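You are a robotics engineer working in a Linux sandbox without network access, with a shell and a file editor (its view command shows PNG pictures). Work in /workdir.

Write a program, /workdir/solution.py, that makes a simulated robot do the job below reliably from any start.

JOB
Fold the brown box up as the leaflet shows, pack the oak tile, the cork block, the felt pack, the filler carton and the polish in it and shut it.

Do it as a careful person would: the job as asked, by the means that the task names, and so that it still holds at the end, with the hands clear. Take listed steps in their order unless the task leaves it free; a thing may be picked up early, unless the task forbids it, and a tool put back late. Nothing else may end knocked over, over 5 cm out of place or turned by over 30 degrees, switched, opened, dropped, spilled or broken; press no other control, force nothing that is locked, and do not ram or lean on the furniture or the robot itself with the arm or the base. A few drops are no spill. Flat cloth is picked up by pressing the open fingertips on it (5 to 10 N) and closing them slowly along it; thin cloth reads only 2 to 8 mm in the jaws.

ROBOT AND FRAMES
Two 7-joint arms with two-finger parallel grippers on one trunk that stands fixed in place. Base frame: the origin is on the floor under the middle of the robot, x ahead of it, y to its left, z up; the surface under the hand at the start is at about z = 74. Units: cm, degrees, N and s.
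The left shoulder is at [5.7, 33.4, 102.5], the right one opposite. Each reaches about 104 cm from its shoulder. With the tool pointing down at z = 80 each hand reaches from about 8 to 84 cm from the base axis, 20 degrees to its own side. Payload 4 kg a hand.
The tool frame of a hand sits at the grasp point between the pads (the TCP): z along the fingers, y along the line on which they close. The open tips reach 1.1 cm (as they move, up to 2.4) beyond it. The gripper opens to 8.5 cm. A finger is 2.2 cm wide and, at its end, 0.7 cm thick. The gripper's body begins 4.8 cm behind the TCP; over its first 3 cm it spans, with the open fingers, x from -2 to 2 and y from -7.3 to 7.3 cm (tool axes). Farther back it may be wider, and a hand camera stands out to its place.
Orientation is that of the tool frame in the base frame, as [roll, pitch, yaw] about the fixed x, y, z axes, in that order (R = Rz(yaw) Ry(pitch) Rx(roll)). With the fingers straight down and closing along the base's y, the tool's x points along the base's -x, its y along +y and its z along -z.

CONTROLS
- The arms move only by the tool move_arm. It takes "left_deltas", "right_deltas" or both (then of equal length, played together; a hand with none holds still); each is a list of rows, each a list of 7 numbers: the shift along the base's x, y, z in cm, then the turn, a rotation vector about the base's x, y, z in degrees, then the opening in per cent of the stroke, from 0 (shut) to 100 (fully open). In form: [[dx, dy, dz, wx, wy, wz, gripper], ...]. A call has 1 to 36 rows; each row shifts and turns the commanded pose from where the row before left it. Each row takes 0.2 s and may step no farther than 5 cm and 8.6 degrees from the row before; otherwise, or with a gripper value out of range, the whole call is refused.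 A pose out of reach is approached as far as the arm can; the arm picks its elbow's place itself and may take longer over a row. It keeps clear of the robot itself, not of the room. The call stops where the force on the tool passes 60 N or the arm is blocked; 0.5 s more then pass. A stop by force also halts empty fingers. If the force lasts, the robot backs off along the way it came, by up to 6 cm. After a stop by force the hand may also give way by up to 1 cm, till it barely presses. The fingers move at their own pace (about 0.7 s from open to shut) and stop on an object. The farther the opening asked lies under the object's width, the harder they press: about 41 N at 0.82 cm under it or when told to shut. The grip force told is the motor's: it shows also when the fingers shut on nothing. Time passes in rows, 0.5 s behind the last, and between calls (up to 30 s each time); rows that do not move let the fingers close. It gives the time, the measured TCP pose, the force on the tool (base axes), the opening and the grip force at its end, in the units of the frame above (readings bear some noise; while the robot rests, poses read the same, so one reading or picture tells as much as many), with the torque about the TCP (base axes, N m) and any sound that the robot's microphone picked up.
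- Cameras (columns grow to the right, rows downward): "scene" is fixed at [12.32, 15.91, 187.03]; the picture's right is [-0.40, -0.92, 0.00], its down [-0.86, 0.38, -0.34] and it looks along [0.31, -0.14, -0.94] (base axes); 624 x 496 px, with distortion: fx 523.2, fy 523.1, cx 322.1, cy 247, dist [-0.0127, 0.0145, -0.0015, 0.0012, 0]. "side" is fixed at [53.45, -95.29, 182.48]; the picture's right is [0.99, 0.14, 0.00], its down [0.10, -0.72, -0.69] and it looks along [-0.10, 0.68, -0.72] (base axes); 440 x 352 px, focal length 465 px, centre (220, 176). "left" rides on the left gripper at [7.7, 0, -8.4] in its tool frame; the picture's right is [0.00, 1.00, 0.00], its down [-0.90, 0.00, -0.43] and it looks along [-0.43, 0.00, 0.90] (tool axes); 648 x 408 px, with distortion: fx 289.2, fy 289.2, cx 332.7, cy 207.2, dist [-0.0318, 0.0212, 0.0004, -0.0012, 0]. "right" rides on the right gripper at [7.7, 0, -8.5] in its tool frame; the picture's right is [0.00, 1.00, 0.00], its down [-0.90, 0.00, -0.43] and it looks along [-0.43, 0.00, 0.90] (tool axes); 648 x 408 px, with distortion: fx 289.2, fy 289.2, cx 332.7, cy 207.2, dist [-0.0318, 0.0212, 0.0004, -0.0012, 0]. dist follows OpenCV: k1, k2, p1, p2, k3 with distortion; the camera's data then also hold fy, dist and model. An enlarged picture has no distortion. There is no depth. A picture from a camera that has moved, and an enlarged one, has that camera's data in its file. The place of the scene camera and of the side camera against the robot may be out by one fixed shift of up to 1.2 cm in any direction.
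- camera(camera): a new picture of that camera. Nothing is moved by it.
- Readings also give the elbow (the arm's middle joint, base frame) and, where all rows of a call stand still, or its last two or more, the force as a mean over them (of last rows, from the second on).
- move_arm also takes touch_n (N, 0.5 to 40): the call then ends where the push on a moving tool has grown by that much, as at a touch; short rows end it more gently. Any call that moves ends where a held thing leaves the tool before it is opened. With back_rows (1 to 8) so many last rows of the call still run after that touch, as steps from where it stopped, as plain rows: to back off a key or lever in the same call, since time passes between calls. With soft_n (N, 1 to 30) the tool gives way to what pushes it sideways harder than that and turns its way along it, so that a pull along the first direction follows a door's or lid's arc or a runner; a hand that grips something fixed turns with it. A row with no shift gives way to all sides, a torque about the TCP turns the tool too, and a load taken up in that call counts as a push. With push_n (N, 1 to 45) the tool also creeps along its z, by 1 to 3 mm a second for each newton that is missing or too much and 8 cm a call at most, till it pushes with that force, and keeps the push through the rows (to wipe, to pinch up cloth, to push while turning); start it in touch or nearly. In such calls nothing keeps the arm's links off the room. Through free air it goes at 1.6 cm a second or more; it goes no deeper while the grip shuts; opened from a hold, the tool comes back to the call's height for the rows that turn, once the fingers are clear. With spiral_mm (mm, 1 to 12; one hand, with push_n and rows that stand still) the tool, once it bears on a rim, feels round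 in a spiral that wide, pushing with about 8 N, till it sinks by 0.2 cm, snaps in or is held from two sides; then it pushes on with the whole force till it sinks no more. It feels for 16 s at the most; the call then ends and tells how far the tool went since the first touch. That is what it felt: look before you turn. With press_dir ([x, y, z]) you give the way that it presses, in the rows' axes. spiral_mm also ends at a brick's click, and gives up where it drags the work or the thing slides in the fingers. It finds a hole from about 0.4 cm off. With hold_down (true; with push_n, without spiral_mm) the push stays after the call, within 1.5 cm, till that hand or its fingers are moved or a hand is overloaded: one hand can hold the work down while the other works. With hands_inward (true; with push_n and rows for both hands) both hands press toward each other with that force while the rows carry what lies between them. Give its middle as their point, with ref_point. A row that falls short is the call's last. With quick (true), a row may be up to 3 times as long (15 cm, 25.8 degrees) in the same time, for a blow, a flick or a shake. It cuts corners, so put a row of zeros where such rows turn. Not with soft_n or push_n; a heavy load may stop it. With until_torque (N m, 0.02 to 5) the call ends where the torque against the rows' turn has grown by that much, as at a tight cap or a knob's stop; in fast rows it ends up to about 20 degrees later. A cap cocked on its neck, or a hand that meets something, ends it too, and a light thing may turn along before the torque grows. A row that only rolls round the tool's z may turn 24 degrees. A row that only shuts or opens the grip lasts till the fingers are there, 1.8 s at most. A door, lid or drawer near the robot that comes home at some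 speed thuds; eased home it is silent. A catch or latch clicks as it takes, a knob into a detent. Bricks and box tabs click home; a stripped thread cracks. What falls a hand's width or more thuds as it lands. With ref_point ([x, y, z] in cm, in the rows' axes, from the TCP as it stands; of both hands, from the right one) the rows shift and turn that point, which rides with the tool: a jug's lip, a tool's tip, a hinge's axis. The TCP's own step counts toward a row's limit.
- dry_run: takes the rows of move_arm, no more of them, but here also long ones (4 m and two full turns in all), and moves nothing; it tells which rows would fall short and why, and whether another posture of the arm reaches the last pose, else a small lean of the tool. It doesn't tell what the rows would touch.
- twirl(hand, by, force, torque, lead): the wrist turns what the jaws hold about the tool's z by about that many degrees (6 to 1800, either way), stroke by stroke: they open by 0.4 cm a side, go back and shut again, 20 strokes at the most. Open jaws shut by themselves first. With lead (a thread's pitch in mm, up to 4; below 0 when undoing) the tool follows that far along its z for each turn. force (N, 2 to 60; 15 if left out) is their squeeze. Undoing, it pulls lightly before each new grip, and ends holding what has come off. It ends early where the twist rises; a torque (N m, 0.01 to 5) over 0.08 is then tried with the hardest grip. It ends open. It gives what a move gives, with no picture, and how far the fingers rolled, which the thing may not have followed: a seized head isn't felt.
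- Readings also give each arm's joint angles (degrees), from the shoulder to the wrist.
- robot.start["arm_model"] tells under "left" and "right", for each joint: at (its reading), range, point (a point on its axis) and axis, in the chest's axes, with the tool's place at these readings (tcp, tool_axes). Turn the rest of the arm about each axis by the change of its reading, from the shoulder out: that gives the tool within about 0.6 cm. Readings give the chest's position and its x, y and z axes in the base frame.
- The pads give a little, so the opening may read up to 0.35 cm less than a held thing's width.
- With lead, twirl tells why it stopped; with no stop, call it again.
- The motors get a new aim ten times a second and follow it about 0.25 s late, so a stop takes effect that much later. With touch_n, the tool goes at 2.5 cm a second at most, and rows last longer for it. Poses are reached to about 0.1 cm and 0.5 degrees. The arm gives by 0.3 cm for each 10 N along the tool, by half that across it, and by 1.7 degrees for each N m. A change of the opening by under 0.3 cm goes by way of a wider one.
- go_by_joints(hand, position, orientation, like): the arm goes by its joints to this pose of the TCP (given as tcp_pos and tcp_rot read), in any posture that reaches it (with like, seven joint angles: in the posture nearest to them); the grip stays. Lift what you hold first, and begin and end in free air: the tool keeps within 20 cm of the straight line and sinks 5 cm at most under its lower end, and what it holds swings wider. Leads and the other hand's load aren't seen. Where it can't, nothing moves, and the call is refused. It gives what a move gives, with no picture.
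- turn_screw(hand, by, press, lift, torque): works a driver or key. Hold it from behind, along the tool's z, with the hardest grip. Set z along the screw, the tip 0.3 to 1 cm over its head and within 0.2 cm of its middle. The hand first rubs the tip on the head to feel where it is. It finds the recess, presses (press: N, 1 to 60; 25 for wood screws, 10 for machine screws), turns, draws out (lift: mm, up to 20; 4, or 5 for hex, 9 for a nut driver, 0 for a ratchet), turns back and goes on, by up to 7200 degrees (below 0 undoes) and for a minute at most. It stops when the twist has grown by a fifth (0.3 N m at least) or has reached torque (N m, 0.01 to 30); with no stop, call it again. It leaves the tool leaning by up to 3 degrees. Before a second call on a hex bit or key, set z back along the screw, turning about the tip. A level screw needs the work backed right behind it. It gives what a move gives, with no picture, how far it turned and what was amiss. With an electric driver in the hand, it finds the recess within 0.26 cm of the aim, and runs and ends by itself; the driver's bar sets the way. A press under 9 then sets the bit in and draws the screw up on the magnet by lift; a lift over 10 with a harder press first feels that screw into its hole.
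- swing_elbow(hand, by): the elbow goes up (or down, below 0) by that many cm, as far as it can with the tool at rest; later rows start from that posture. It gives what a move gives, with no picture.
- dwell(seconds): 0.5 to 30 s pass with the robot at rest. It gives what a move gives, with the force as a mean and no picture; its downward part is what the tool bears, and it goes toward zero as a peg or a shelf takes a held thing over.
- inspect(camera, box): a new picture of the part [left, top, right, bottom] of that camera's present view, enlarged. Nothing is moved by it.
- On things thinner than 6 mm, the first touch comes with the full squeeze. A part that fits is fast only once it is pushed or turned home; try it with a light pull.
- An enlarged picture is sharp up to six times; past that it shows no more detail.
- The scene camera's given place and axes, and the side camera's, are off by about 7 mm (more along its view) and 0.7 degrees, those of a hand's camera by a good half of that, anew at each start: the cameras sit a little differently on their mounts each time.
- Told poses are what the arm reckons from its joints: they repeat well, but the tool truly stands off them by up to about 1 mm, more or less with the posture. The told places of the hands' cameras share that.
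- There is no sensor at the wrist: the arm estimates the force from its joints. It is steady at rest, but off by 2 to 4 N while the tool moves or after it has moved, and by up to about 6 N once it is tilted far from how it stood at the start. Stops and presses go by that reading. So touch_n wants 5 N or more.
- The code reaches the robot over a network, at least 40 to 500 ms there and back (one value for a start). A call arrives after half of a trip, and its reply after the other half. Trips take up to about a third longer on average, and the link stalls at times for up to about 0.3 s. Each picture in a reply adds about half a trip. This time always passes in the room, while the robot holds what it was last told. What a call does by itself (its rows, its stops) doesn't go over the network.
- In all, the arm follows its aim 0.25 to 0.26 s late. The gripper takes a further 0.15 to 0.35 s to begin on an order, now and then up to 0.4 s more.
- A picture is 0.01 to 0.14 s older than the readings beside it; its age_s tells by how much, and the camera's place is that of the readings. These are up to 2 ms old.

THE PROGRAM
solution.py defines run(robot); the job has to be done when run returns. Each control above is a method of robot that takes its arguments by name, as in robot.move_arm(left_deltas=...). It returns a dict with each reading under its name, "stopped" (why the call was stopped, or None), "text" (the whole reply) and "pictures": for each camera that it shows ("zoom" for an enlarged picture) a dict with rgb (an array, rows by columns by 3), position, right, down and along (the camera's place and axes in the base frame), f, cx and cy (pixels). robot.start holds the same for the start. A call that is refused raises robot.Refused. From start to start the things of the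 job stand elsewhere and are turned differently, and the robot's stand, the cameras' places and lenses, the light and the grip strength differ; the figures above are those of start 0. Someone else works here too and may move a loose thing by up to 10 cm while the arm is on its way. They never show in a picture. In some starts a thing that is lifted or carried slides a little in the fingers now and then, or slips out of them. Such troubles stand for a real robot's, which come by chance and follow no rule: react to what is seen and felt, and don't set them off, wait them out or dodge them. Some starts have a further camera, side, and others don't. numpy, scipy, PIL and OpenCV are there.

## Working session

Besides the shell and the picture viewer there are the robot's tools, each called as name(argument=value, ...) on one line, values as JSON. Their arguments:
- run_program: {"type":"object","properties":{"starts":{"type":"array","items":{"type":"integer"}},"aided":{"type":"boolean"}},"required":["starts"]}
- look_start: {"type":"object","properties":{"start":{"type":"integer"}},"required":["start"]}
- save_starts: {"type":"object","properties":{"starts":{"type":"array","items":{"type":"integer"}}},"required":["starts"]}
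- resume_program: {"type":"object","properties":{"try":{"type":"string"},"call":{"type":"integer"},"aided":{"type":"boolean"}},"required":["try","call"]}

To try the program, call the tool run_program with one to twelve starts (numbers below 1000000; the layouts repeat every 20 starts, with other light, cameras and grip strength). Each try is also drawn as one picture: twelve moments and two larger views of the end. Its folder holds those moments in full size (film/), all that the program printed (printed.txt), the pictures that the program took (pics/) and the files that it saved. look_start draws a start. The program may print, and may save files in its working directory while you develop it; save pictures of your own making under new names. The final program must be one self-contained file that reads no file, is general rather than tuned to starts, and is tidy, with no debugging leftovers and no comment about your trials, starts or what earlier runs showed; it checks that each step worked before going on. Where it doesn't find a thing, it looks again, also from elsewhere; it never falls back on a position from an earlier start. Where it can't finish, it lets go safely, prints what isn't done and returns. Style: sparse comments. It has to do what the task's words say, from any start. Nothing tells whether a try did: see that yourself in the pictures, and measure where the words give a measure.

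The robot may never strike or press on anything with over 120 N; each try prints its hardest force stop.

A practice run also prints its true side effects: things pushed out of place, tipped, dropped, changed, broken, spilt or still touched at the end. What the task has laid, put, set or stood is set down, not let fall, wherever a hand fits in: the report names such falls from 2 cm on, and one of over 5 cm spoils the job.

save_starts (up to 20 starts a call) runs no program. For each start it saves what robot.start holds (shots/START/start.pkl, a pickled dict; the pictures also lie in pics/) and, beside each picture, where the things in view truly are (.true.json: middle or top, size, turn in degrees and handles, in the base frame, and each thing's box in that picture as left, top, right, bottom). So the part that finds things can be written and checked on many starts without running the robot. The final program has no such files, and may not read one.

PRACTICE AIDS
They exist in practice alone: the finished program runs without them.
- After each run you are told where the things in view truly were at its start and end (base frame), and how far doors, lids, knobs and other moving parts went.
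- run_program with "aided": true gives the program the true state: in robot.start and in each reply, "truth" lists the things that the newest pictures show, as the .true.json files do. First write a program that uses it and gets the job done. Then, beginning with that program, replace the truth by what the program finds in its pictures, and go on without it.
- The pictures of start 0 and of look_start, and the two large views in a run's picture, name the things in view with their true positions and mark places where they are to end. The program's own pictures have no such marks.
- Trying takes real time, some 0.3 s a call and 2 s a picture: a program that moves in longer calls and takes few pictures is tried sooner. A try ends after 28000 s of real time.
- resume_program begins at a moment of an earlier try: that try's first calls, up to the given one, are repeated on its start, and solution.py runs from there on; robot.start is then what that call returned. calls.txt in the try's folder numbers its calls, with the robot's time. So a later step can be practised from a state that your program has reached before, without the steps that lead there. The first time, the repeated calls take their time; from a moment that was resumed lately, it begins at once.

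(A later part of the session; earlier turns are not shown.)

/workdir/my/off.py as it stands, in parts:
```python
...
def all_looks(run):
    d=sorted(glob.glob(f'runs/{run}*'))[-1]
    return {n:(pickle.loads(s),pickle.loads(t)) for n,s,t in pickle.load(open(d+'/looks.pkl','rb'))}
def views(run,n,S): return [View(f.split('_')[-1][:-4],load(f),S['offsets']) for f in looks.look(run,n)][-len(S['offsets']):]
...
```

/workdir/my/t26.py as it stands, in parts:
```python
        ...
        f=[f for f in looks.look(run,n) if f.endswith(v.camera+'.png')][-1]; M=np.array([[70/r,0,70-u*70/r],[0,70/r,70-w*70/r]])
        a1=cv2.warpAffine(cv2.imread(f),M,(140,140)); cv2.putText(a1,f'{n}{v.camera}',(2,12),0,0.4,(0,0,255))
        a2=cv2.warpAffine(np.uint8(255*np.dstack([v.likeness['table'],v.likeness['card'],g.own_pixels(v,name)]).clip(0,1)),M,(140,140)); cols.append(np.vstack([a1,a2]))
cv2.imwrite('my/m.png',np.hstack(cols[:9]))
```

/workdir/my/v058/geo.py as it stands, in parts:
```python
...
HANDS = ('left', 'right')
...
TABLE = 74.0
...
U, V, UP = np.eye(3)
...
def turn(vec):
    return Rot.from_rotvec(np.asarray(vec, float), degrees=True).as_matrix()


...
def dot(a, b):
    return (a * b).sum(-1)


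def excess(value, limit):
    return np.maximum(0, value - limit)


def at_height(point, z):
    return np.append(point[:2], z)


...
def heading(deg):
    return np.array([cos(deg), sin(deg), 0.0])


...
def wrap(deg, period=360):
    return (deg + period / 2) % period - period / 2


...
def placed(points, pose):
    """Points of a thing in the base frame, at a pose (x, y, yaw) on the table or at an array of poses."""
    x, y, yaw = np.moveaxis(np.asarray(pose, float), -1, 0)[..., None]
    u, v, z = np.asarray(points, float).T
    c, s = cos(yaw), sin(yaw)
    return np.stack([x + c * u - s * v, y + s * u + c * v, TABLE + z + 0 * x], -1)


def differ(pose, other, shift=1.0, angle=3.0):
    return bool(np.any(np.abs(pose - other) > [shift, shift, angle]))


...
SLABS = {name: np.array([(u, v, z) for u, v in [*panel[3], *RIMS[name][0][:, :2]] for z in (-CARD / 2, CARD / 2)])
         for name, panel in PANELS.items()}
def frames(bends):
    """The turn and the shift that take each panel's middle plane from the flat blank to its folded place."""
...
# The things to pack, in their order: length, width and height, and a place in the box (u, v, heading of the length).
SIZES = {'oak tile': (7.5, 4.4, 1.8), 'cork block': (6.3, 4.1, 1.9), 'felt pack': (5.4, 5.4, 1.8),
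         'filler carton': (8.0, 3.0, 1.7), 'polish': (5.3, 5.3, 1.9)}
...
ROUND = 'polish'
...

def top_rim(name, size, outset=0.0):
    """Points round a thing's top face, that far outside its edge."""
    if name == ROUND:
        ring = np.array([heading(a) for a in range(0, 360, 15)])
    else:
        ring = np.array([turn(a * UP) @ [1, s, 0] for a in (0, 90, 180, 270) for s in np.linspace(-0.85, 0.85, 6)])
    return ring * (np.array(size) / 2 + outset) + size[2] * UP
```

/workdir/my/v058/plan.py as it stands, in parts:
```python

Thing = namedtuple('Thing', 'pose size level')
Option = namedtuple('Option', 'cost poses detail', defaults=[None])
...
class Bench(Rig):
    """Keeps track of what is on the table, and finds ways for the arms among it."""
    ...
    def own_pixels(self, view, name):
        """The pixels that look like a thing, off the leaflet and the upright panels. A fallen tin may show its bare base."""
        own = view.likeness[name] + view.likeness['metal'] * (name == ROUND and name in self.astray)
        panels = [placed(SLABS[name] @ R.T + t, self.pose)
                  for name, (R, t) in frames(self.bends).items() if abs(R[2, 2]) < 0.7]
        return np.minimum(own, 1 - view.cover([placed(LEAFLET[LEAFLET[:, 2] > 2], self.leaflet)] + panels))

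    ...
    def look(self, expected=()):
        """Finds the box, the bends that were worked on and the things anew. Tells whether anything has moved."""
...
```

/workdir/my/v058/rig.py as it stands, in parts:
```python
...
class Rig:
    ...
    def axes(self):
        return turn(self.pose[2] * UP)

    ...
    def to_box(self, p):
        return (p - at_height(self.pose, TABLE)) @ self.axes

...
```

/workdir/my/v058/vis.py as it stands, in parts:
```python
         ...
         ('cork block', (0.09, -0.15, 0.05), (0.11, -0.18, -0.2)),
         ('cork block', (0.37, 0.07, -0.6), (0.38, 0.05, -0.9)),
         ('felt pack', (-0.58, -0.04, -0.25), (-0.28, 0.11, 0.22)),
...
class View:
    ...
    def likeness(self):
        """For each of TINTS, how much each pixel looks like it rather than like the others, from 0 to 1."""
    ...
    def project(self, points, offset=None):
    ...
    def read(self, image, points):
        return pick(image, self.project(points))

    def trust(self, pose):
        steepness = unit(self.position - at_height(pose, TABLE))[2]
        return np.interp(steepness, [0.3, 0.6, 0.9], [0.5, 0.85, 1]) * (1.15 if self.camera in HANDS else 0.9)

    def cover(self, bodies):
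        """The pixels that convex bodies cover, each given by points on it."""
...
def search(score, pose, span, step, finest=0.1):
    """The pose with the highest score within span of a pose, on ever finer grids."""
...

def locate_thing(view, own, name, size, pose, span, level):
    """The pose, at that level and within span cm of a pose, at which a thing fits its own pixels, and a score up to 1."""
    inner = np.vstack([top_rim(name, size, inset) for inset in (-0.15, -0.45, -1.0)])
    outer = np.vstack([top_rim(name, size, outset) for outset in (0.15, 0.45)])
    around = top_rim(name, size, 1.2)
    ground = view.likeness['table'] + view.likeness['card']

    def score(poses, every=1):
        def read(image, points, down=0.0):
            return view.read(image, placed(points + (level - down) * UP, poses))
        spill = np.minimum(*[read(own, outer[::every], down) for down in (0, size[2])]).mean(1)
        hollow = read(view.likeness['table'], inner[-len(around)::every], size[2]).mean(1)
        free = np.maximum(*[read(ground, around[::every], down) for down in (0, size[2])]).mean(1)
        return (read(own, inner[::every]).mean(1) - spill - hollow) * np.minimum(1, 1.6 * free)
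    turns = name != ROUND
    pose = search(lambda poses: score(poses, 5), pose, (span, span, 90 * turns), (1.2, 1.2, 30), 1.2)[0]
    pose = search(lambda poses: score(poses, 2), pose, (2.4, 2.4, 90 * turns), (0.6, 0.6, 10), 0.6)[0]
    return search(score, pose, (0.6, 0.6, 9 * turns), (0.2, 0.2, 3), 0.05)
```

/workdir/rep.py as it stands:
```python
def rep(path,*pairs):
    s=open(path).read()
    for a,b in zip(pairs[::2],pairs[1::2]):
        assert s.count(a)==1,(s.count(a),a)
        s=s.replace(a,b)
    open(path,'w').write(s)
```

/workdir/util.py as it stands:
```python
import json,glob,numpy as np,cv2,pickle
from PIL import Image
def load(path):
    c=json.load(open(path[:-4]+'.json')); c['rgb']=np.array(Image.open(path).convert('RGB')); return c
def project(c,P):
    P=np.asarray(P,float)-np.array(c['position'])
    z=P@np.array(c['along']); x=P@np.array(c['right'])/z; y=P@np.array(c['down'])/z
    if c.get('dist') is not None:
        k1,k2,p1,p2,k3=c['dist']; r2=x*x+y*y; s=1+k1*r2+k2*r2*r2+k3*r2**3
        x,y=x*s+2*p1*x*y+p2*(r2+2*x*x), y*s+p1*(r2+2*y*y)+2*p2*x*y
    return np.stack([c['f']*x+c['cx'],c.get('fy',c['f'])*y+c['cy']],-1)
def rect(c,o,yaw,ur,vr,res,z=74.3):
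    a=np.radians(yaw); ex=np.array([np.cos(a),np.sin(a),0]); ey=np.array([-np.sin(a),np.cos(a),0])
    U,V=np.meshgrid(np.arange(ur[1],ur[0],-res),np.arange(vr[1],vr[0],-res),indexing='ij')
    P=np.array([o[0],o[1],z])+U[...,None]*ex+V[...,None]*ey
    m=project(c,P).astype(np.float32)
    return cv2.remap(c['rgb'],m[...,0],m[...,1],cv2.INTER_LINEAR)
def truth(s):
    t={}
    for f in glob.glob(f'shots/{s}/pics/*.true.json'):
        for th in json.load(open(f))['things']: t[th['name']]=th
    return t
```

```bash
cd /workdir && for r in runs/058_*; do echo $r; grep -E "DROP|TROUBLE|FAILED|PACKED|DONE" $r/log.txt | cut -c1-110; done; ls -d runs/05[0-9]_*| tr '\n' ' '
```

```text
runs/058_start1011
DROP #209 oak  [-4.8,37.9,0.9] tilt 0
TROUBLE #209 x
DROP #258 cork [-6.8,18.6,4.8] tilt 22
TROUBLE #258 x
TROUBLE #271 it is no longer there
TROUBLE #297 the fingers have met something on their way down
TROUBLE #327 it is not squarely and alone between the fingers
TROUBLE #346 it is not squarely and alone between the fingers
FAILED pack the cork block
runs/058_start1018
DROP #215 oak  [-3.7,32.2,1.2] tilt 0
TROUBLE #215 x
DROP #264 cork [-14.7,20.3,0.9] tilt 0
TROUBLE #264 x
DROP #320 felt [3.8,-13.8,0.9] tilt 0
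TROUBLE #320 x
DROP #362 fill [17.3,-21.3,0.8] tilt 0
TROUBLE #362 x
DROP #407 poli [5.1,-18.7,0.9] tilt 180
TROUBLE #407 x
PACKED [-0.2,-0.1,1.2] [0.1,-0.6,1.2] [0.3,-0.1,1.2] [0,-0,1.1] [0.3,0.1,1.2]
DONE #475 t838 cpu148
runs/058_start64
DROP #211 oak  [-17.3,13.3,0.9] tilt 0
TROUBLE #211 x
TROUBLE #232 it has slipped from the fingers
DROP #277 cork [2.8,7.1,1.3] tilt 179
TROUBLE #277 x
TROUBLE #304 the fingers have met something on their way down
TROUBLE #340 it is not squarely and alone between the fingers
TROUBLE #377 it is not squarely and alone between the fingers
TROUBLE #402 it is not to be seen
FAILED pack the cork block
runs/058_start67
DROP #219 oak  [0.3,19.7,1.2] tilt 0
TROUBLE #219 x
TROUBLE #242 it has slipped from the fingers
DROP #286 cork [1,7.8,1.5] tilt 4
TROUBLE #286 x
TROUBLE #325 it is not squarely and alone between the fingers
TROUBLE #365 it has slipped from the fingers
TROUBLE #403 the fingers have met something on their way down
TROUBLE #438 it is not squarely and alone between the fingers
FAILED pack the cork block
runs/050_start14 runs/051_start14 runs/052_start14 runs/053_start40 runs/053_start41 runs/053_start42 runs/053_start43 runs/053_start44 runs/053_start45 runs/053_start46 runs/053_start47 runs/053_start52 runs/053_start54 runs/054_start45 runs/054_start46 runs/054_start52 runs/054_start54 runs/055_start60 runs/055_start61 runs/055_start62 runs/055_start63 runs/055_start64 runs/055_start65 runs/055_start66 runs/055_start67 runs/055_start68 runs/055_start69 runs/056_start0 runs/058_start1011 runs/058_start1018 runs/058_start64 runs/058_start67 
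```

```bash
cd /workdir && cat my/off.py && cat > my/t27.py <<'E'
exec(open('my/off.py').read())
for run in ('058_start1011','058_start64','058_start67','058_start1018','050','051','052'):
    L=all_looks(run); out=[]
    for n,(S,T) in L.items():
        for name in S.get('astray',()):
            t=T[name]; out.append(f"{n}{name[:2]}")
    print(run,*out)
print(T['cork block'])
E
python3 my/t27.py
```

```text
import sys,glob; sys.path.insert(0,'.')
exec(open('geo.py').read()+open('vis.py').read())
from util import load,pickle
import looks
def panel(n): return n[10:].replace('left', 'near').replace('right', 'far').replace('lid wing', 'wing').replace('lid flap', 'flap').replace('side wall', 'side')
def all_looks(run):
    d=sorted(glob.glob(f'runs/{run}*'))[-1]
    return {n:(pickle.loads(s),pickle.loads(t)) for n,s,t in pickle.load(open(d+'/looks.pkl','rb'))}
def views(run,n,S): return [View(f.split('_')[-1][:-4],load(f),S['offsets']) for f in looks.look(run,n)][-len(S['offsets']):]
def tbends(T): return {panel(n):x['now'] for n,x in T.items() if 'now' in x}
def tpose(T): b=T['brown box']; return np.array(b['centre'][:2]+[b['yaw']])
def stepcalls(run):
    d=sorted(glob.glob(f'runs/{run}*'))[-1]
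    return {int(l.split()[1]):int(l.split('#')[1].split()[0]) for l in open(d+'/log.txt') if l.startswith('==')}
058_start1011 218oa 222oa 227oa 237oa 267co 271co 276co 280co 285co 290co 295co 303co 307co 312co 319co 323co 333co 337co 342co
058_start64 222oa 227oa 237oa 242oa 247oa 255oa 287co 291co 297co 302co 310co 315co 319co 325co 330co 336co 346co 350co 354co 360co 367co 373co 383co 387co 391co 397co 402co
058_start67 229oa 233oa 238oa 247oa 251oa 256oa 265oa 295co 300co 306co 311co 316co 321co 331co 336co 340co 346co 351co 356co 362co 371co 375co 379co 385co 390co 396co 401co 409co 413co 417co 423co 428co 434co
058_start1018 225oa 230oa 235oa 243oa 275co 279co 288co 329fe 333fe 342fe 372fi 376fi 385fi 417po 421po 429po 441po 451po 475po
050
051 258oa 263oa 269oa 275oa 281oa 287oa 292oa 297oa 303oa 309oa 315oa 321oa 326oa 332oa 342oa 381co 387co 394co 400co 406co 414co 420co 425co 433co 439co 445co 453co 459co 464co 472co
052 258oa 264oa 274oa 313co 318co 324co 333co 343co 349co 354co 362co 367co 373co 382co 391co 397co
{'name': 'cork block', 'centre': [48.0, -47.5, 77.5], 'size': [6.8, 4.2, 1.9], 'yaw': 106.0, 'tilt': 168, 'foot_top_z': [75.9, 79.2]}
```

```bash
cd /workdir && cat > my/e66.py <<'E'
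from rep import rep
rep('geo.py',
"    u, v, z = np.asarray(points, float).T\n","    u, v, z = np.moveaxis(np.asarray(points, float), -1, 0)\n",
'''def differ(pose''','''def propped(points, lie):
    """Points of a thing in a lie (its tilt about its length, its tilt about its width, its level) or in an array of lies."""
    return points @ turn(lie * [-1, -1, 0]) + lie[..., None, :] * UP


def differ(pose''',
"'cork block': (6.3, 4.1, 1.9)","'cork block': (6.8, 4.2, 1.9)",
'''

def top_rim(name, size, outset=0.0):
    """Points round a thing's top face, that far outside its edge."""
    if name == ROUND:
        ring = np.array([heading(a) for a in range(0, 360, 15)])
    else:
        ring = np.array([turn(a * UP) @ [1, s, 0] for a in (0, 90, 180, 270) for s in np.linspace(-0.85, 0.85, 6)])
    return ring * (np.array(size) / 2 + outset) + size[2] * UP
''','''CIRCLE = np.array([heading(a) for a in range(0, 360, 15)])
SQUARE = np.array([turn(a * UP) @ [1, s, 0] for a in (0, 90, 180, 270) for s in np.linspace(-0.85, 0.85, 6)])


def top_rim(name, size, *outsets):
    """Points round a thing's top face, that far outside its edge."""
    ring = CIRCLE if name == ROUND else SQUARE
    return np.vstack([ring * (np.array(size) / 2 + outset) for outset in outsets]) + size[2] * UP
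''')
s=open('vis.py').read(); k=s.index('def locate_thing(')
s=s[:k]+'''def fitness(view, own, name, size, poses, lie, every=1):
    """How well a thing fits its own pixels at each of the poses, up to 1."""
    def read(image, outsets, down=0.0):
        return view.read(image, placed(propped(top_rim(name, size, *outsets)[::every] - down * UP, lie), poses))
    table, ground = view.likeness['table'], view.likeness['table'] + view.likeness['card']
    inner = read(own, (-0.15, -0.45, -1.0)).mean(1) - read(table, [-1.0], size[2]).mean(1)
    spill = np.minimum(*[read(own, (0.15, 0.45), down) for down in (0, size[2])]).mean(1)
    free = np.maximum(*[read(ground, [1.2], down) for down in (0, size[2])]).mean(1)
    return (inner - spill) * np.minimum(1, 1.6 * free)


def locate_thing(view, own, name, size, pose, span, level):
    """The pose, at that level and within span cm of a pose, at which a thing fits best, and its fitness."""
    score, turns = partial(fitness, view, own, name, size, lie=level * UP), name != ROUND
    pose = search(partial(score, every=5), pose, (span, span, 90 * turns), (1.2, 1.2, 30), 1.2)[0]
    pose = search(partial(score, every=2), pose, (2.4, 2.4, 90 * turns), (0.6, 0.6, 10), 0.6)[0]
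    return search(score, pose, (0.6, 0.6, 9 * turns), (0.2, 0.2, 3), 0.05)


def locate_fallen(sights, name, size, pose, eye):
    """The pose and the lie that fit all sights best, by a random search that starts on the line from a pose to an eye."""
    random, ray = np.random.default_rng(0), eye - at_height(pose, TABLE + size[2])
    tries = random.normal([*pose, 0, 0, 0], [0.7, 0.7, 10, 15, 15, 0.1], (3000, 6))
    tries[:, [0, 1, 5]] += random.exponential(2, (3000, 1)) * ray / ray[2]
    for _ in range(12):
        poses, lies = tries[:, :3], tries[:, 3:]
        scores = np.array([fitness(view, own, name, size, poses, lies, 2) * view.trust(pose) for view, own in sights])
        foot = propped(top_rim(name, size, 0) - size[2] * UP, lies)[..., 2]
        order = np.argsort(0.03 * foot.max(1) + excess(0, foot.min(1)) - scores.sum(0))
        best = tries[order[:40]]
        tries = np.vstack([best, random.multivariate_normal(best.mean(0), np.cov(best.T), 400)])
    return best[0, :3], best[0, 3:], scores[:, order[0]]
'''
open('vis.py','w').write(s)
rep('vis.py',"('cork block', (0.37, 0.07, -0.6), (0.38, 0.05, -0.9))","('cork block', (0.41, 0.11, -0.6), (0.37, 0.05, -0.85))")
rep('plan.py',"'pose size level'","'pose size lie'")
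E
PYTHONPATH=. python3 my/e66.py && cat > my/t28.py <<'E'
# t28.py run... : joint fit on each look with a fallen thing
import time
exec(open('my/off.py').read()); exec(open('rig.py').read()+open('plan.py').read())
for run in sys.argv[1:]:
    L=all_looks(run); ns=sorted(L)
    for i,n in enumerate(ns[:-1]):
        S,T=L[n]
        for name in S.get('astray',()):
            t=T[name]
            if t['foot_top_z'][0]>80 : continue
            g=Bench.__new__(Bench); g.__dict__.update(S); S2=L[ns[i+1]][0]; g.pose,g.bends=S2['pose'],S2['bends']
            now=views(run,n,S); old=views(run,ns[i-1],S); t0=time.time()
            sights=[(v,g.own_pixels(v,name)) for v in now+old]; l,w,h=size=SIZES[name]; R=[]
            for (v,own),size in product(sights[:len(now)],[size]+[(l,h,w)]*(l>w)):
                p,s=locate_thing(v,own,name,size,np.array(t['centre'][:2]+[0.])+[3,3,0],13,0)
                if s>.3:
                    p,lie,sc=locate_fallen(sights,name,size,p,v.position); R.append((sc.sum(),sc,p,lie,size,v.camera,s))
            if not R: print(run[4:],n,name[:3],'none'); continue
            R.sort(key=lambda r:-r[0]); _,sc,p,lie,size,cam,s=R[0]; c=placed(propped(np.array([[0,0,size[2]/2]]),lie),p)[0]
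            alt=max([r[0] for r in R if r[4]!=size]+[0])
            print(run[9:],n,name[:3],'T',g.to_box(t['centre']).round(1),t['tilt'],'e',(c-t['centre']).round(1),f"{wrap(p[2]-t['yaw']-90*(name[0]=='o'),180):.0f} tilt{np.hypot(*lie[:2]):.0f} h{size[2]} sum{sc.sum():.2f} alt{alt:.2f} now{sc[:len(now)].max():.2f} {time.time()-t0:.0f}s")
E
(python3 my/t28.py 058_start1011 058_start1018 > my/o1.txt &  python3 my/t28.py 058_start64 > my/o2.txt; wait); cat my/o1.txt my/o2.txt | tr -s ' '
```

```text
1011 218 oak T [-4.8 38. 0.9] 0 e [-2.4 0.3 1.5] -37 tilt12 h4.4 sum0.38 alt0.00 now0.35 1s
1011 222 oak T [-4.7 37.9 0.9] 0 e [ 0.1 -0. 0.1] 0 tilt1 h1.8 sum1.62 alt1.14 now1.14 3s
1011 227 oak T [-4.8 37.9 0.9] 0 e [0. 0.1 0. ] -1 tilt0 h1.8 sum2.72 alt1.68 now1.06 2s
1011 267 cor T [-6.8 18.6 4.8] 22 e [ 1.6 0.2 -2.5] -4 tilt60 h4.2 sum3.15 alt2.76 now1.15 2s
1011 271 cor T [-6.8 18.6 4.8] 22 e [-1.2 -0.3 -0. ] 11 tilt25 h4.2 sum2.75 alt2.12 now0.93 2s
1011 276 cor T [-6.8 18.6 4.8] 22 e [ 0. 0.1 -0.1] -0 tilt8 h1.9 sum2.30 alt1.92 now1.15 2s
1011 280 cor T [-6.8 18.6 4.8] 22 e [ 1.7 0.9 -2. ] -10 tilt67 h4.2 sum3.14 alt2.99 now1.15 2s
1011 285 cor T [-6.9 18.6 4.8] 22 e [ 0.1 0.2 -0.1] -3 tilt19 h1.9 sum2.93 alt2.77 now1.14 2s
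1011 290 cor T [-6.8 18.8 4.5] 20 e [ 1. 0.6 -2.1] 34 tilt38 h4.2 sum2.64 alt2.35 now1.08 2s
1011 295 cor T [-6.8 18.8 4.5] 20 e [ 1.3 -0.2 -1.9] -22 tilt35 h4.2 sum2.59 alt2.06 now1.07 2s
1011 303 cor T [-6.7 19.6 1.3] 0 e [ 0. 0.3 -0.2] 2 tilt2 h1.9 sum2.19 alt1.77 now1.02 2s
1011 307 cor T [-6.8 19.6 1.3] 0 e [ 0.1 0.2 -0. ] -0 tilt3 h1.9 sum3.37 alt3.02 now1.13 2s
1011 312 cor T [-6.7 19.6 1.3] 0 e [ 1.7 -0.8 0.7] -15 tilt56 h4.2 sum3.88 alt3.72 now1.15 3s
1011 319 cor T [-6.7 19.6 1.3] 0 e [ 2.6 -0.4 0.5] -4 tilt65 h4.2 sum4.40 alt3.83 now1.04 2s
1011 323 cor T [-6.7 19.5 1.3] 0 e [-0.1 0.1 -0.2] -2 tilt2 h1.9 sum3.14 alt2.51 now1.08 2s
1011 333 cor T [-7.4 19.4 1.3] 0 e [ 2. -0.3 0.3] -17 tilt64 h4.2 sum3.38 alt3.23 now1.14 3s
1011 337 cor T [-7.5 19.4 1.3] 0 e [ 1.9 -0.5 1. ] -17 tilt59 h4.2 sum3.54 alt3.37 now1.05 3s
1018 225 oak T [-3.8 32.2 1.2] 0 e [-0.9 -2.8 2.3] -22 tilt38 h4.4 sum2.28 alt2.24 now1.13 2s
1018 230 oak T [-3.7 30.5 1.2] 0 e [-0. -0.1 -0. ] -1 tilt2 h1.8 sum2.33 alt2.08 now1.14 2s
1018 235 oak T [-3.7 31. 1.2] 0 e [ 1.5 -4.2 3.3] -11 tilt60 h4.4 sum3.02 alt2.46 now1.14 2s
1018 275 cor T [-14.7 20.3 0.9] 0 e [ 0.3 -0.2 0.6] -1 tilt14 h1.9 sum2.81 alt2.29 now0.95 3s
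1018 279 cor T [-14.7 20.3 0.9] 0 e [-0.2 -0.1 0.1] -3 tilt2 h1.9 sum2.86 alt2.26 now0.95 2s
1018 329 fel T [ 3.8 -13.8 0.9] 0 e [-0.2 0.1 0.8] -1 tilt17 h1.8 sum2.68 alt0.00 now1.05 1s
1018 333 fel T [ 3.8 -13.8 0.9] 0 e [-0.1 0.1 0.9] -3 tilt19 h1.8 sum2.41 alt0.00 now1.00 1s
1018 372 fil T [ 17.3 -21.3 0.8] 0 e [-0.1 0.2 0.1] 1 tilt1 h1.7 sum2.71 alt2.12 now1.02 3s
1018 376 fil T [ 17.2 -21.4 0.8] 0 e [-0.2 0.2 0.1] -1 tilt1 h1.7 sum2.96 alt2.38 now1.13 2s
1018 417 pol T [ 5.1 -18.7 0.9] 180 e [-0.2 0.3 0.7] -14 tilt14 h1.9 sum2.79 alt0.00 now0.88 1s
1018 421 pol T [ 5.1 -18.7 0.9] 180 e [-0.1 0.3 0.1] -15 tilt2 h1.9 sum2.87 alt0.00 now1.12 1s
1018 441 pol T [ 5.8 -3.1 1.2] 180 e [-0.1 0.1 -0.1] 70 tilt4 h1.9 sum3.01 alt0.00 now1.13 1s
1018 451 pol T [ 5.7 -2.8 1.2] 180 e [-0.2 0.1 0.2] 63 tilt11 h1.9 sum3.38 alt0.00 now0.81 1s
64 222 oak T [-17.3 13.4 0.9] 0 e [ 0.1 -0.1 0. ] -0 tilt0 h1.8 sum3.83 alt2.53 now1.11 3s
64 227 oak T [-17.3 13.3 0.9] 0 e [ 0.1 -0.1 0. ] -1 tilt0 h1.8 sum3.69 alt2.52 now1.13 2s
64 237 oak T [-17. 13.5 0.9] 0 e [-0.1 -0.2 0.1] 4 tilt0 h1.8 sum3.30 alt2.54 now0.93 2s
64 242 oak T [-16.9 13.5 0.9] 0 e [ 0. -0.1 0. ] -1 tilt0 h1.8 sum3.84 alt2.53 now1.12 2s
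64 247 oak T [-16.9 13.6 0.9] 0 e [-0. -0.1 -0. ] -0 tilt0 h1.8 sum4.63 alt3.21 now1.03 3s
64 287 cor T [2.7 7.1 1.3] 179 e [ 0. 0. -0.1] -2 tilt3 h1.9 sum2.68 alt2.33 now0.85 2s
64 291 cor T [2.8 7.1 1.3] 179 e [ 0. 0.1 -0.1] -2 tilt2 h1.9 sum1.91 alt1.78 now0.84 2s
64 297 cor T [2.7 7.1 1.3] 179 e [ 0.1 0. -0.1] -1 tilt3 h1.9 sum2.78 alt2.28 now0.84 3s
64 302 cor T [2.7 7.1 1.3] 179 e [ 0. 0. -0.1] -1 tilt3 h1.9 sum3.57 alt3.51 now0.83 3s
64 310 cor T [2.7 7.1 1.3] 179 e [-2.4 1. 0.6] -6 tilt75 h4.2 sum3.82 alt3.67 now1.03 3s
64 315 cor T [2.7 7.1 1.3] 179 e [ 0. 0.1 -0.1] -1 tilt1 h1.9 sum3.06 alt2.21 now0.84 2s
64 319 cor T [2.7 7.1 1.3] 179 e [-0. 0. 0.1] -2 tilt3 h1.9 sum1.88 alt1.78 now0.84 2s
64 325 cor T [2.7 7.1 1.3] 179 e [ 0.1 0. -0.1] -1 tilt3 h1.9 sum2.68 alt2.30 now0.84 3s
64 330 cor T [2.7 7.2 1.3] 179 e [ 1.8 -1. 0.4] -6 tilt82 h4.2 sum3.74 alt3.70 now1.15 3s
64 336 cor T [2.7 7.1 1.3] 179 e [-2.4 0.3 0.6] 13 tilt70 h4.2 sum3.79 alt3.61 now1.11 3s
64 346 cor T [2.7 7.1 1.3] 179 e [-0. 0. -0.1] 1 tilt1 h1.9 sum3.29 alt3.07 now1.14 2s
64 350 cor T [2.7 7.1 1.3] 179 e [ 0.1 0.1 -0.2] -1 tilt0 h1.9 sum2.66 alt2.28 now0.85 2s
64 354 cor T [2.7 7.1 1.3] 179 e [ 0. 0.1 -0.1] -1 tilt2 h1.9 sum1.91 alt1.78 now0.84 2s
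64 360 cor T [2.7 7.1 1.3] 179 e [ 0.1 -0. -0.1] -1 tilt3 h1.9 sum2.80 alt2.35 now0.85 3s
64 367 cor T [2.7 7.1 1.3] 179 e [ 0.1 0.1 -0.2] -1 tilt2 h1.9 sum3.96 alt3.83 now1.14 3s
64 373 cor T [2.8 7.1 1.3] 179 e [ 0.1 0.1 -0.1] -2 tilt3 h1.9 sum3.75 alt3.73 now1.14 3s
64 383 cor T [2.8 7.1 1.3] 179 e [-1.9 -0.9 2.1] 59 tilt79 h4.2 sum3.86 alt3.47 now1.14 2s
64 387 cor T [2.7 7.1 1.3] 179 e [ 0.1 0. -0.2] -0 tilt2 h1.9 sum2.75 alt2.33 now0.86 2s
64 391 cor T [2.7 7.1 1.3] 179 e [ 0.1 0.1 -0.2] -2 tilt2 h1.9 sum1.88 alt1.79 now0.84 2s
64 397 cor T [2.7 7.1 1.3] 179 e [ 0. 0. -0.1] -0 tilt1 h1.9 sum2.74 alt2.66 now0.86 3s
```

```bash
cd /workdir && cat > my/t29.py <<'E'
# t29.py run:call:name:cam ... : crops with own pixels
exec(open('my/off.py').read()); exec(open('rig.py').read()+open('plan.py').read())
cols=[]
for a in sys.argv[1:]:
    run,n,name,cams=a.split(':'); name=[k for k in SIZES if k.startswith(name)][0]; n=int(n); L=all_looks(run); S,T=L[n]; S2=L[min([k for k in L if k>n] or [n])][0]
    g=Bench.__new__(Bench); g.__dict__.update(S); g.pose,g.bends=S2['pose'],S2['bends']; t=T[name]
    for v in views(run,n,S):
        p=np.array(t['centre']); u,w=v.project(p); z=(p-v.position)@v.axes[:,2]; r=6*v.focal[0]/z
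        if z<1 or not(0<u<v.card.shape[1] and 0<w<v.card.shape[0]) or (v.camera in HANDS)!=(cams=='h'): continue
        f=[f for f in looks.look(run,n) if f.endswith(v.camera+'.png')][-1]; M=np.array([[70/r,0,70-u*70/r],[0,70/r,70-w*70/r]])
        a1=cv2.warpAffine(cv2.imread(f),M,(140,140)); cv2.putText(a1,f'{n}{v.camera}',(2,12),0,0.4,(0,0,255))
        a2=cv2.warpAffine(np.uint8(255*np.dstack([v.likeness['table'],v.likeness['card'],g.own_pixels(v,name)]).clip(0,1)),M,(140,140)); cols.append(np.vstack([a1,a2]))
cols=cols[:18]; cols+=[0*cols[0]]*(-len(cols)%9 if len(cols)>9 else 0)
cv2.imwrite('my/m.png',np.vstack([np.hstack(cols[k:k+9]) for k in range(0,len(cols),9)]))
E
python3 my/t29.py 058_start1011:267:co:h 058_start1011:271:co:h 058_start1011:271:co:s 058_start1011:319:co:h 058_start1018:225:oa:h 058_start1018:235:oa:h 058_start1018:333:fe:h 058_start1018:376:fi:h 058_start1018:421:po:h 058_start64:310:co:h 058_start64:336:co:h 058_start64:336:co:s
```

```text
(no output)
```

View /workdir/my/m.png

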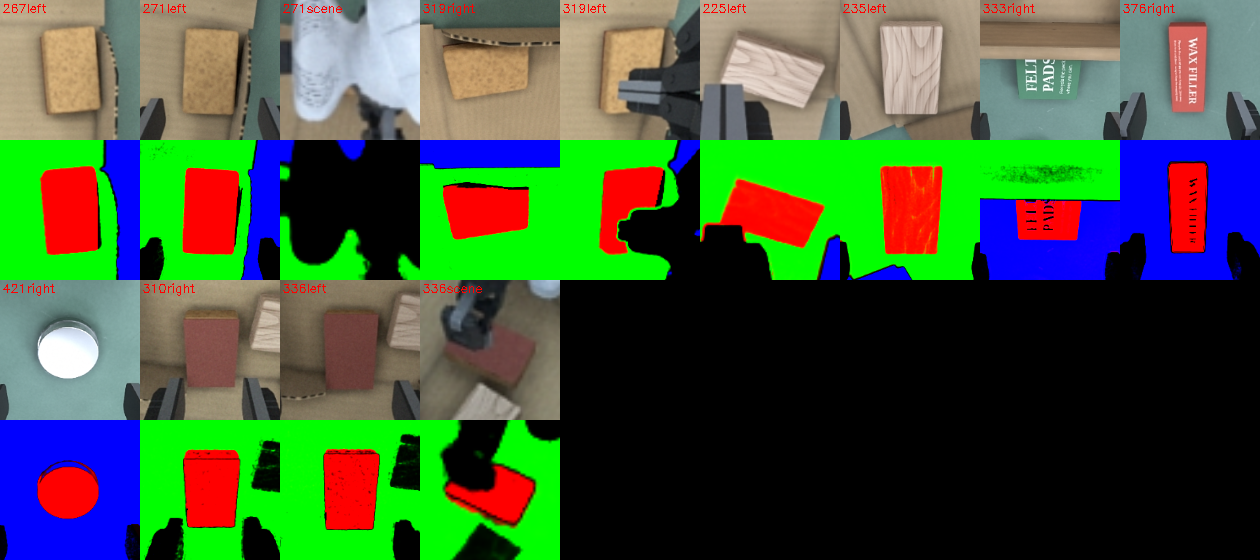

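```bash
cd /workdir && cat > my/e67.py <<'E'
from rep import rep
s=open('vis.py').read(); k=s.index('def locate_fallen(')
s=s[:k]+'''def locate_fallen(sights, name, size, pose, eye):
    """Fits a thing's level and tilt too, by a random search that starts on the line from a pose to an eye.

    Each sight is a view with its pixels of the thing and of the ground. Gives the pose, the lie and the area explained.
    """
    ring = top_rim(name, size, 0)
    outward = np.cross(np.roll(ring, -1, 0) - np.roll(ring, 1, 0), UP) / 10
    shares = np.arange(0.1, 1, 0.2)
    skin = np.vstack([ring * [s, s, 1] for s in shares] + [ring * [1, 1, s] for s in shares])
    patches = np.vstack([s * np.outer(dot(ring, outward), UP) for s in shares] + [size[2] * outward] * 5)
    # A side face in the shade may look like the ground.
    worth = np.repeat([[1, -1], [SIDE_OWN, -SIDE_GROUND]], len(skin) // 2, 0) / np.prod(SIZES[name][:2])
    top = at_height(pose, TABLE + size[2])
    ranges = [np.linalg.norm(view.position - top) for view, _ in sights]
    images = [cv2.GaussianBlur(image, (0, 0), 0.28 * view.focal[0] / far) for (view, image), far in zip(sights, ranges)]

    def score(tries):
        points, ends = (placed(propped(p, tries[:, 3:]), tries[:, :3]) for p in (skin, skin + patches))
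        foot = propped(ring * [1, 1, 0], tries[:, 3:])[..., 2].min(1)
        total = -PL * foot - excess(0, foot) - PT * np.hypot(tries[:, 3], tries[:, 4])
        for (view, _), image, far in zip(sights, images, ranges):
            rays = view.position - points
            areas = excess(dot(ends - points, rays), 0) * far ** 2 / dot(rays, rays) ** 1.5
            total += dot(areas, dot(view.read(image, points), worth))
        return total
    random = np.random.default_rng(0)
    tries = random.normal([*pose, 0, 0, 0], [0.7, 0.7, 10, 15, 15, 0.1], (2000, 6))
    tries[:, [0, 1, 5]] += random.exponential(2, (2000, 1)) * (eye - top) / (eye - top)[2]
    for _ in range(12):
        best = tries[np.argsort(score(tries))[-30:]]
        tries = random.multivariate_normal(best.mean(0), 1.5 * np.cov(best.T), 300)
    return best[-1, :3], best[-1, 3:], score(best)[-1]
SIDE_OWN, SIDE_GROUND, PL, PT = 0.8, 0.2, 0.02, 0.003
'''
open('vis.py','w').write(s)
E
PYTHONPATH=. python3 my/e67.py && cat > my/t28.py <<'E'
# t28.py run... : joint fit on each look with a fallen thing
import time,os
exec(open('my/off.py').read()); exec(open('rig.py').read()+open('plan.py').read()); exec(os.environ.get('X',''))
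for run in sys.argv[1:]:
    L=all_looks(run); ns=sorted(L)
    for i,n in enumerate(ns[:-1]):
        S,T=L[n]
        for name in S.get('astray',()):
            t=T[name]
            if t['foot_top_z'][0]>80 : continue
            g=Bench.__new__(Bench); g.__dict__.update(S); S2=L[ns[i+1]][0]; g.pose,g.bends=S2['pose'],S2['bends']
            now=views(run,n,S); old=views(run,ns[i-1],S); t0=time.time()
            panels = [placed(SLABS[k] @ R.T + tt, g.pose) for k, (R, tt) in frames(g.bends).items() if abs(R[2, 2]) < 0.7]
            sights=[(v,np.dstack([g.own_pixels(v,name),np.minimum(1-v.cover(panels),v.likeness['table']+v.likeness['card'])])) for v in now+old]; l,w,h=size=SIZES[name]; R=[]
            for (v,im),size in product(sights[:len(now)],[size]+[(l,h,w)]*(l>w)):
                p,s=locate_thing(v,im[...,0].copy(),name,size,np.array(t['centre'][:2]+[0.])+[3,3,0],13,0)
                if s>.3:
                    p,lie,sc=locate_fallen(sights,name,size,p,v.position); R.append((sc,p,lie,size,v.camera,s))
            if not R: print(run[4:],n,name[:3],'none'); continue
            R.sort(key=lambda r:-r[0]); sc,p,lie,size,cam,s=R[0]; c=placed(propped(np.array([[0,0,size[2]/2]]),lie),p)[0]
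            alt=max([r[0] for r in R if r[3]!=size]+[0]); fit=max(fitness(v,im[...,0].copy(),name,size,p[None],lie)[0]*v.trust(p) for v,im in sights[:len(now)])
            print(run[9:],n,name[:3],'z%.1f'%(t['centre'][2]-74),t['tilt'],'e',(c-t['centre']).round(1),f"{wrap(p[2]-t['yaw']-90*(name[0]=='o'),180):.0f} tilt{np.hypot(*lie[:2]):.0f} h{size[2]} sum{sc:.2f} alt{alt:.2f} now{fit:.2f} {time.time()-t0:.0f}s")
E
(python3 my/t28.py 058_start1011 058_start1018 > my/o1.txt &  python3 my/t28.py 058_start64 > my/o2.txt; wait); cat my/o1.txt my/o2.txt | tr -s ' '
```

```text
1011 218 oak z0.9 0 e [0.5 0.9 3.1] -39 tilt35 h4.4 sum-0.15 alt0.00 now0.18 2s
1011 222 oak z0.9 0 e [0.7 0. 3. ] 10 tilt43 h1.8 sum0.93 alt0.61 now0.87 4s
1011 227 oak z0.9 0 e [0.1 0.2 0.2] -1 tilt3 h1.8 sum1.68 alt1.08 now0.99 3s
1011 267 cor z4.8 22 e [ 0.1 0.1 -0.1] 1 tilt12 h1.9 sum2.78 alt2.00 now1.15 4s
1011 271 cor z4.8 22 e [ 0.1 0.1 -0. ] -8 tilt37 h1.9 sum3.41 alt2.17 now1.10 2s
1011 276 cor z4.8 22 e [ 0. -0. 0.2] -1 tilt19 h1.9 sum2.53 alt1.58 now1.13 2s
1011 280 cor z4.8 22 e [ 0. 0.1 -0.1] -0 tilt17 h1.9 sum3.06 alt2.14 now1.10 4s
1011 285 cor z4.8 22 e [ 0. 0.2 -0.1] 0 tilt16 h1.9 sum3.14 alt2.09 now1.15 2s
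1011 290 cor z4.5 20 e [-0.2 0.2 -0.3] 4 tilt20 h1.9 sum2.54 alt1.70 now0.62 4s
1011 295 cor z4.5 20 e [-0.6 -0.2 -1.4] 28 tilt3 h1.9 sum1.94 alt1.40 now0.52 3s
1011 303 cor z1.3 0 e [-0.1 0.3 0. ] 2 tilt6 h1.9 sum1.68 alt1.14 now0.81 5s
1011 307 cor z1.3 0 e [-0. 0.1 -0.2] 1 tilt3 h1.9 sum2.71 alt1.89 now1.12 5s
1011 312 cor z1.3 0 e [-0.1 0.1 -0.3] 0 tilt0 h1.9 sum2.99 alt2.23 now0.96 6s
1011 319 cor z1.3 0 e [ 0. -0. -0.3] -1 tilt0 h1.9 sum2.90 alt2.01 now0.96 4s
1011 323 cor z1.3 0 e [-0.1 0.1 -0.3] -1 tilt0 h1.9 sum2.56 alt1.56 now1.15 4s
1011 333 cor z1.3 0 e [-0. 0.2 -0.3] -1 tilt1 h1.9 sum2.54 alt1.61 now1.08 4s
1011 337 cor z1.3 0 e [ 0. 0.2 -0.2] 2 tilt1 h1.9 sum2.91 alt2.06 now0.88 4s
1018 225 oak z1.2 0 e [ 0. 0.1 -0.2] -0 tilt1 h1.8 sum1.52 alt0.96 now1.09 3s
1018 230 oak z1.2 0 e [ 0. -0. -0.] -0 tilt0 h1.8 sum1.61 alt0.94 now1.14 4s
1018 235 oak z1.2 0 e [-0. -0. -0.2] -0 tilt0 h1.8 sum1.76 alt1.00 now1.15 3s
1018 275 cor z0.9 0 e [0. 0. 0.1] 1 tilt1 h1.9 sum2.17 alt1.46 now0.86 4s
1018 279 cor z0.9 0 e [-0.1 -0.1 0.1] 0 tilt0 h1.9 sum2.39 alt1.59 now0.88 5s
1018 329 fel z0.9 0 e [-0.2 0. 0.1] 0 tilt0 h1.8 sum2.06 alt0.00 now0.86 3s
1018 333 fel z0.9 0 e [-0.1 0.2 0.2] -2 tilt0 h1.8 sum1.55 alt0.00 now0.64 2s
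1018 372 fil z0.8 0 e [-0.2 0.2 0.1] -1 tilt1 h1.7 sum2.41 alt1.81 now1.03 4s
1018 376 fil z0.8 0 e [-0.2 0.2 0.1] -1 tilt1 h1.7 sum2.47 alt1.80 now1.09 3s
1018 417 pol z0.9 180 e [-0.2 0.4 0.5] -20 tilt4 h1.9 sum2.39 alt0.00 now0.93 2s
1018 421 pol z0.9 180 e [-0.2 0.3 0.2] -24 tilt3 h1.9 sum2.56 alt0.00 now1.08 2s
1018 441 pol z1.2 180 e [-0.1 0.1 -0.1] 48 tilt3 h1.9 sum2.72 alt0.00 now1.10 2s
1018 451 pol z1.2 180 e [-0.1 0.1 -0. ] 63 tilt4 h1.9 sum2.43 alt0.00 now0.79 2s
64 222 oak z0.9 0 e [ 0.1 -0. 0. ] -1 tilt0 h1.8 sum3.27 alt2.24 now1.04 5s
64 227 oak z0.9 0 e [ 0.1 -0.1 0.1] -1 tilt0 h1.8 sum2.95 alt1.90 now1.08 4s
64 237 oak z0.9 0 e [-0.1 -0.1 0.1] 3 tilt1 h1.8 sum2.76 alt1.83 now0.95 4s
64 242 oak z0.9 0 e [ 0. -0.1 0.1] -0 tilt0 h1.8 sum3.28 alt2.18 now1.04 4s
64 247 oak z0.9 0 e [-0. -0. 0.] -0 tilt0 h1.8 sum3.78 alt2.52 now1.03 6s
64 287 cor z1.3 179 e [ 0.1 0.1 -0.2] -2 tilt1 h1.9 sum2.42 alt1.69 now0.81 3s
64 291 cor z1.3 179 e [ 0.1 0.1 -0.2] -2 tilt1 h1.9 sum1.94 alt1.45 now0.81 3s
64 297 cor z1.3 179 e [ 0.1 0. -0.2] -0 tilt1 h1.9 sum2.67 alt1.94 now0.82 7s
64 302 cor z1.3 179 e [ 0.1 0.1 -0.2] -2 tilt1 h1.9 sum3.37 alt2.26 now0.79 5s
64 310 cor z1.3 179 e [-0.1 -0. -0. ] -1 tilt5 h1.9 sum3.18 alt2.14 now1.05 6s
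64 315 cor z1.3 179 e [ 0.1 0.1 -0.3] -0 tilt0 h1.9 sum2.61 alt1.78 now0.80 4s
64 319 cor z1.3 179 e [ 0.1 0.1 -0.3] -0 tilt0 h1.9 sum1.93 alt1.45 now0.81 3s
64 325 cor z1.3 179 e [ 0.1 0. -0.2] 1 tilt1 h1.9 sum2.63 alt1.90 now0.83 6s
64 330 cor z1.3 179 e [ 0.1 0.1 -0.2] -0 tilt1 h1.9 sum3.46 alt2.26 now1.10 5s
64 336 cor z1.3 179 e [ 0. 0.1 -0.3] -1 tilt0 h1.9 sum3.11 alt2.05 now1.12 4s
64 346 cor z1.3 179 e [-0. -0.1 -0.1] -0 tilt4 h1.9 sum2.73 alt1.77 now1.14 4s
64 350 cor z1.3 179 e [ 0.1 0. -0.2] -2 tilt1 h1.9 sum2.34 alt1.59 now0.82 4s
64 354 cor z1.3 179 e [ 0.1 0.1 -0.3] -2 tilt0 h1.9 sum1.92 alt1.44 now0.81 2s
64 360 cor z1.3 179 e [ 0.1 0. -0.2] -0 tilt1 h1.9 sum2.68 alt1.89 now0.83 6s
64 367 cor z1.3 179 e [ 0.1 0.1 -0.2] -0 tilt1 h1.9 sum3.60 alt2.45 now1.09 6s
64 373 cor z1.3 179 e [ 0.1 0.1 -0.2] -2 tilt0 h1.9 sum3.37 alt2.29 now1.12 4s
64 383 cor z1.3 179 e [ 0. -0.1 0. ] -1 tilt0 h1.9 sum3.07 alt2.07 now1.14 4s
64 387 cor z1.3 179 e [ 0.1 0.1 -0.3] -2 tilt1 h1.9 sum2.54 alt1.81 now0.81 4s
64 391 cor z1.3 179 e [ 0.1 0.1 -0.3] -2 tilt0 h1.9 sum1.92 alt1.44 now0.81 3s
64 397 cor z1.3 179 e [ 0. 0. -0.] 2 tilt2 h1.9 sum2.64 alt1.90 now0.81 6s
```

```bash
cd /workdir && python3 - <<'E'
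from rep import rep
rep('vis.py',"total += dot(areas, dot(view.read(image, points), worth))","total += dot(areas, dot(view.read(image, points), worth)) * (1 if view.camera in HANDS else WF)",
"SIDE_OWN, SIDE_GROUND, PL, PT = 0.8, 0.2, 0.02, 0.003","SIDE_OWN, SIDE_GROUND, PL, PT, WF = 0.8, 0.0, 0.02, 0.002, 0.5")
E
cat > my/r28.sh <<'E'
(OMP_NUM_THREADS=1 python3 my/t28.py 058_start1011 058_start1018 052 > my/o1.txt & OMP_NUM_THREADS=1 python3 my/t28.py 058_start67 051 > my/o2.txt; wait)
cat my/o1.txt my/o2.txt | python3 -c "
import sys,re,numpy as np
L=sys.stdin.read().splitlines(); good=0
for l in L:
    m=re.search(r'z\S+ (\d+) e \[(.*)\] \S+ tilt(\d+)',l)
    if m:
        t=int(m[1]); t=abs((t+45)%90-45); e=np.abs(np.array(m[2].split(),float)).max()
        if e<=.45 and abs(t-int(m[3]))<8: good+=1; continue
    print(' '.join(l.split()))
print(good,'of',len(L))"
E
sh my/r28.sh
```

```text
1011 218 oak z0.9 0 e [0.1 0.8 3.1] -43 tilt35 h4.4 sum-0.03 alt0.00 now0.16 2s
1011 222 oak z0.9 0 e [ 0.8 -0.2 3.4] 16 tilt44 h1.8 sum0.86 alt0.67 now0.87 5s
1011 290 cor z4.5 20 e [-0.2 0.2 -0.5] 3 tilt20 h1.9 sum2.27 alt1.51 now0.64 4s
1011 295 cor z4.5 20 e [-0.6 -0. -1.4] 17 tilt11 h1.9 sum1.86 alt1.26 now0.55 3s
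1011 303 cor z1.3 0 e [-0.1 0.1 0.1] 1 tilt8 h1.9 sum1.49 alt1.06 now0.85 4s
1018 417 pol z0.9 180 e [-0.2 0.5 0.5] -2 tilt6 h1.9 sum1.70 alt0.00 now0.89 2s
318 cor z4.1 90 e [ 1.2 -0. 4.2] -25 tilt71 h4.2 sum1.09 alt1.06 now0.22 7s
324 cor z4.1 90 e [-0.1 0. -0.1] 2 tilt46 h1.9 sum1.91 alt1.79 now0.63 7s
343 cor z2.4 90 e [-0.8 6.2 6.1] 0 tilt70 h4.2 sum0.32 alt0.31 now0.00 5s
349 cor z2.4 90 e [-0.3 -0.1 -0.2] 0 tilt8 h4.2 sum0.72 alt0.68 now0.57 4s
354 cor z2.4 90 e [-0.5 -0.2 0.4] -9 tilt54 h1.9 sum0.82 alt0.80 now0.35 8s
362 cor z1.3 180 e [0.3 0.3 0.5] -4 tilt24 h1.9 sum2.02 alt1.88 now0.86 9s
382 cor z8.1 153 e [-2.6 2.9 8.5] -39 tilt65 h4.2 sum4.60 alt0.84 now0.00 6s
391 cor z3.5 168 e [-0.3 0.1 1.6] -0 tilt30 h1.9 sum2.02 alt1.57 now0.71 8s
67 306 cor z1.5 4 e [ 0.1 0.1 -0.5] 2 tilt1 h1.9 sum2.06 alt1.40 now0.72 6s
67 311 cor z1.5 4 e [ 0.1 0. -0.5] 2 tilt0 h1.9 sum2.94 alt2.15 now0.76 5s
67 316 cor z1.5 4 e [ 0.1 0.3 -0.5] 1 tilt1 h1.9 sum2.81 alt2.03 now0.99 6s
67 321 cor z1.5 4 e [ 0. 0.3 -0.5] 1 tilt0 h1.9 sum2.82 alt1.94 now0.97 6s
67 331 cor z1.5 4 e [ 0. 0.3 -0.5] 1 tilt1 h1.9 sum2.90 alt2.03 now0.96 6s
67 356 cor z1.5 4 e [ 0. 0.3 -0.5] 1 tilt1 h1.9 sum2.93 alt2.09 now0.90 6s
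67 362 cor z1.5 4 e [ 0. 0.2 -0.5] -0 tilt1 h1.9 sum2.53 alt1.80 now1.11 4s
394 cor z3.2 172 e [-0. 0.1 -0.5] 0 tilt0 h1.9 sum2.12 alt1.51 now1.08 7s
400 cor z3.2 172 e [-0. 0.1 -0.6] -1 tilt2 h1.9 sum3.33 alt2.37 now0.95 7s
453 cor z3.2 172 e [ 0.1 -0.1 -0.8] -2 tilt2 h1.9 sum1.50 alt1.15 now0.80 5s
459 cor z3.2 172 e [ 0.1 -0.1 -0.9] -2 tilt2 h1.9 sum1.50 alt1.15 now0.79 5s
76 of 101
```

```bash
cd /workdir && python3 my/t29.py 058_start1011:222:oa:h 058_start1011:222:oa:s 058_start1011:295:co:h 058_start1011:295:co:s 052:318:co:h 052:324:co:h 052:349:co:h 052:354:co:h 052:362:co:h 052:391:co:h 058_start67:316:co:h 051:453:co:h 051:400:co:h
```

```text
(no output)
```

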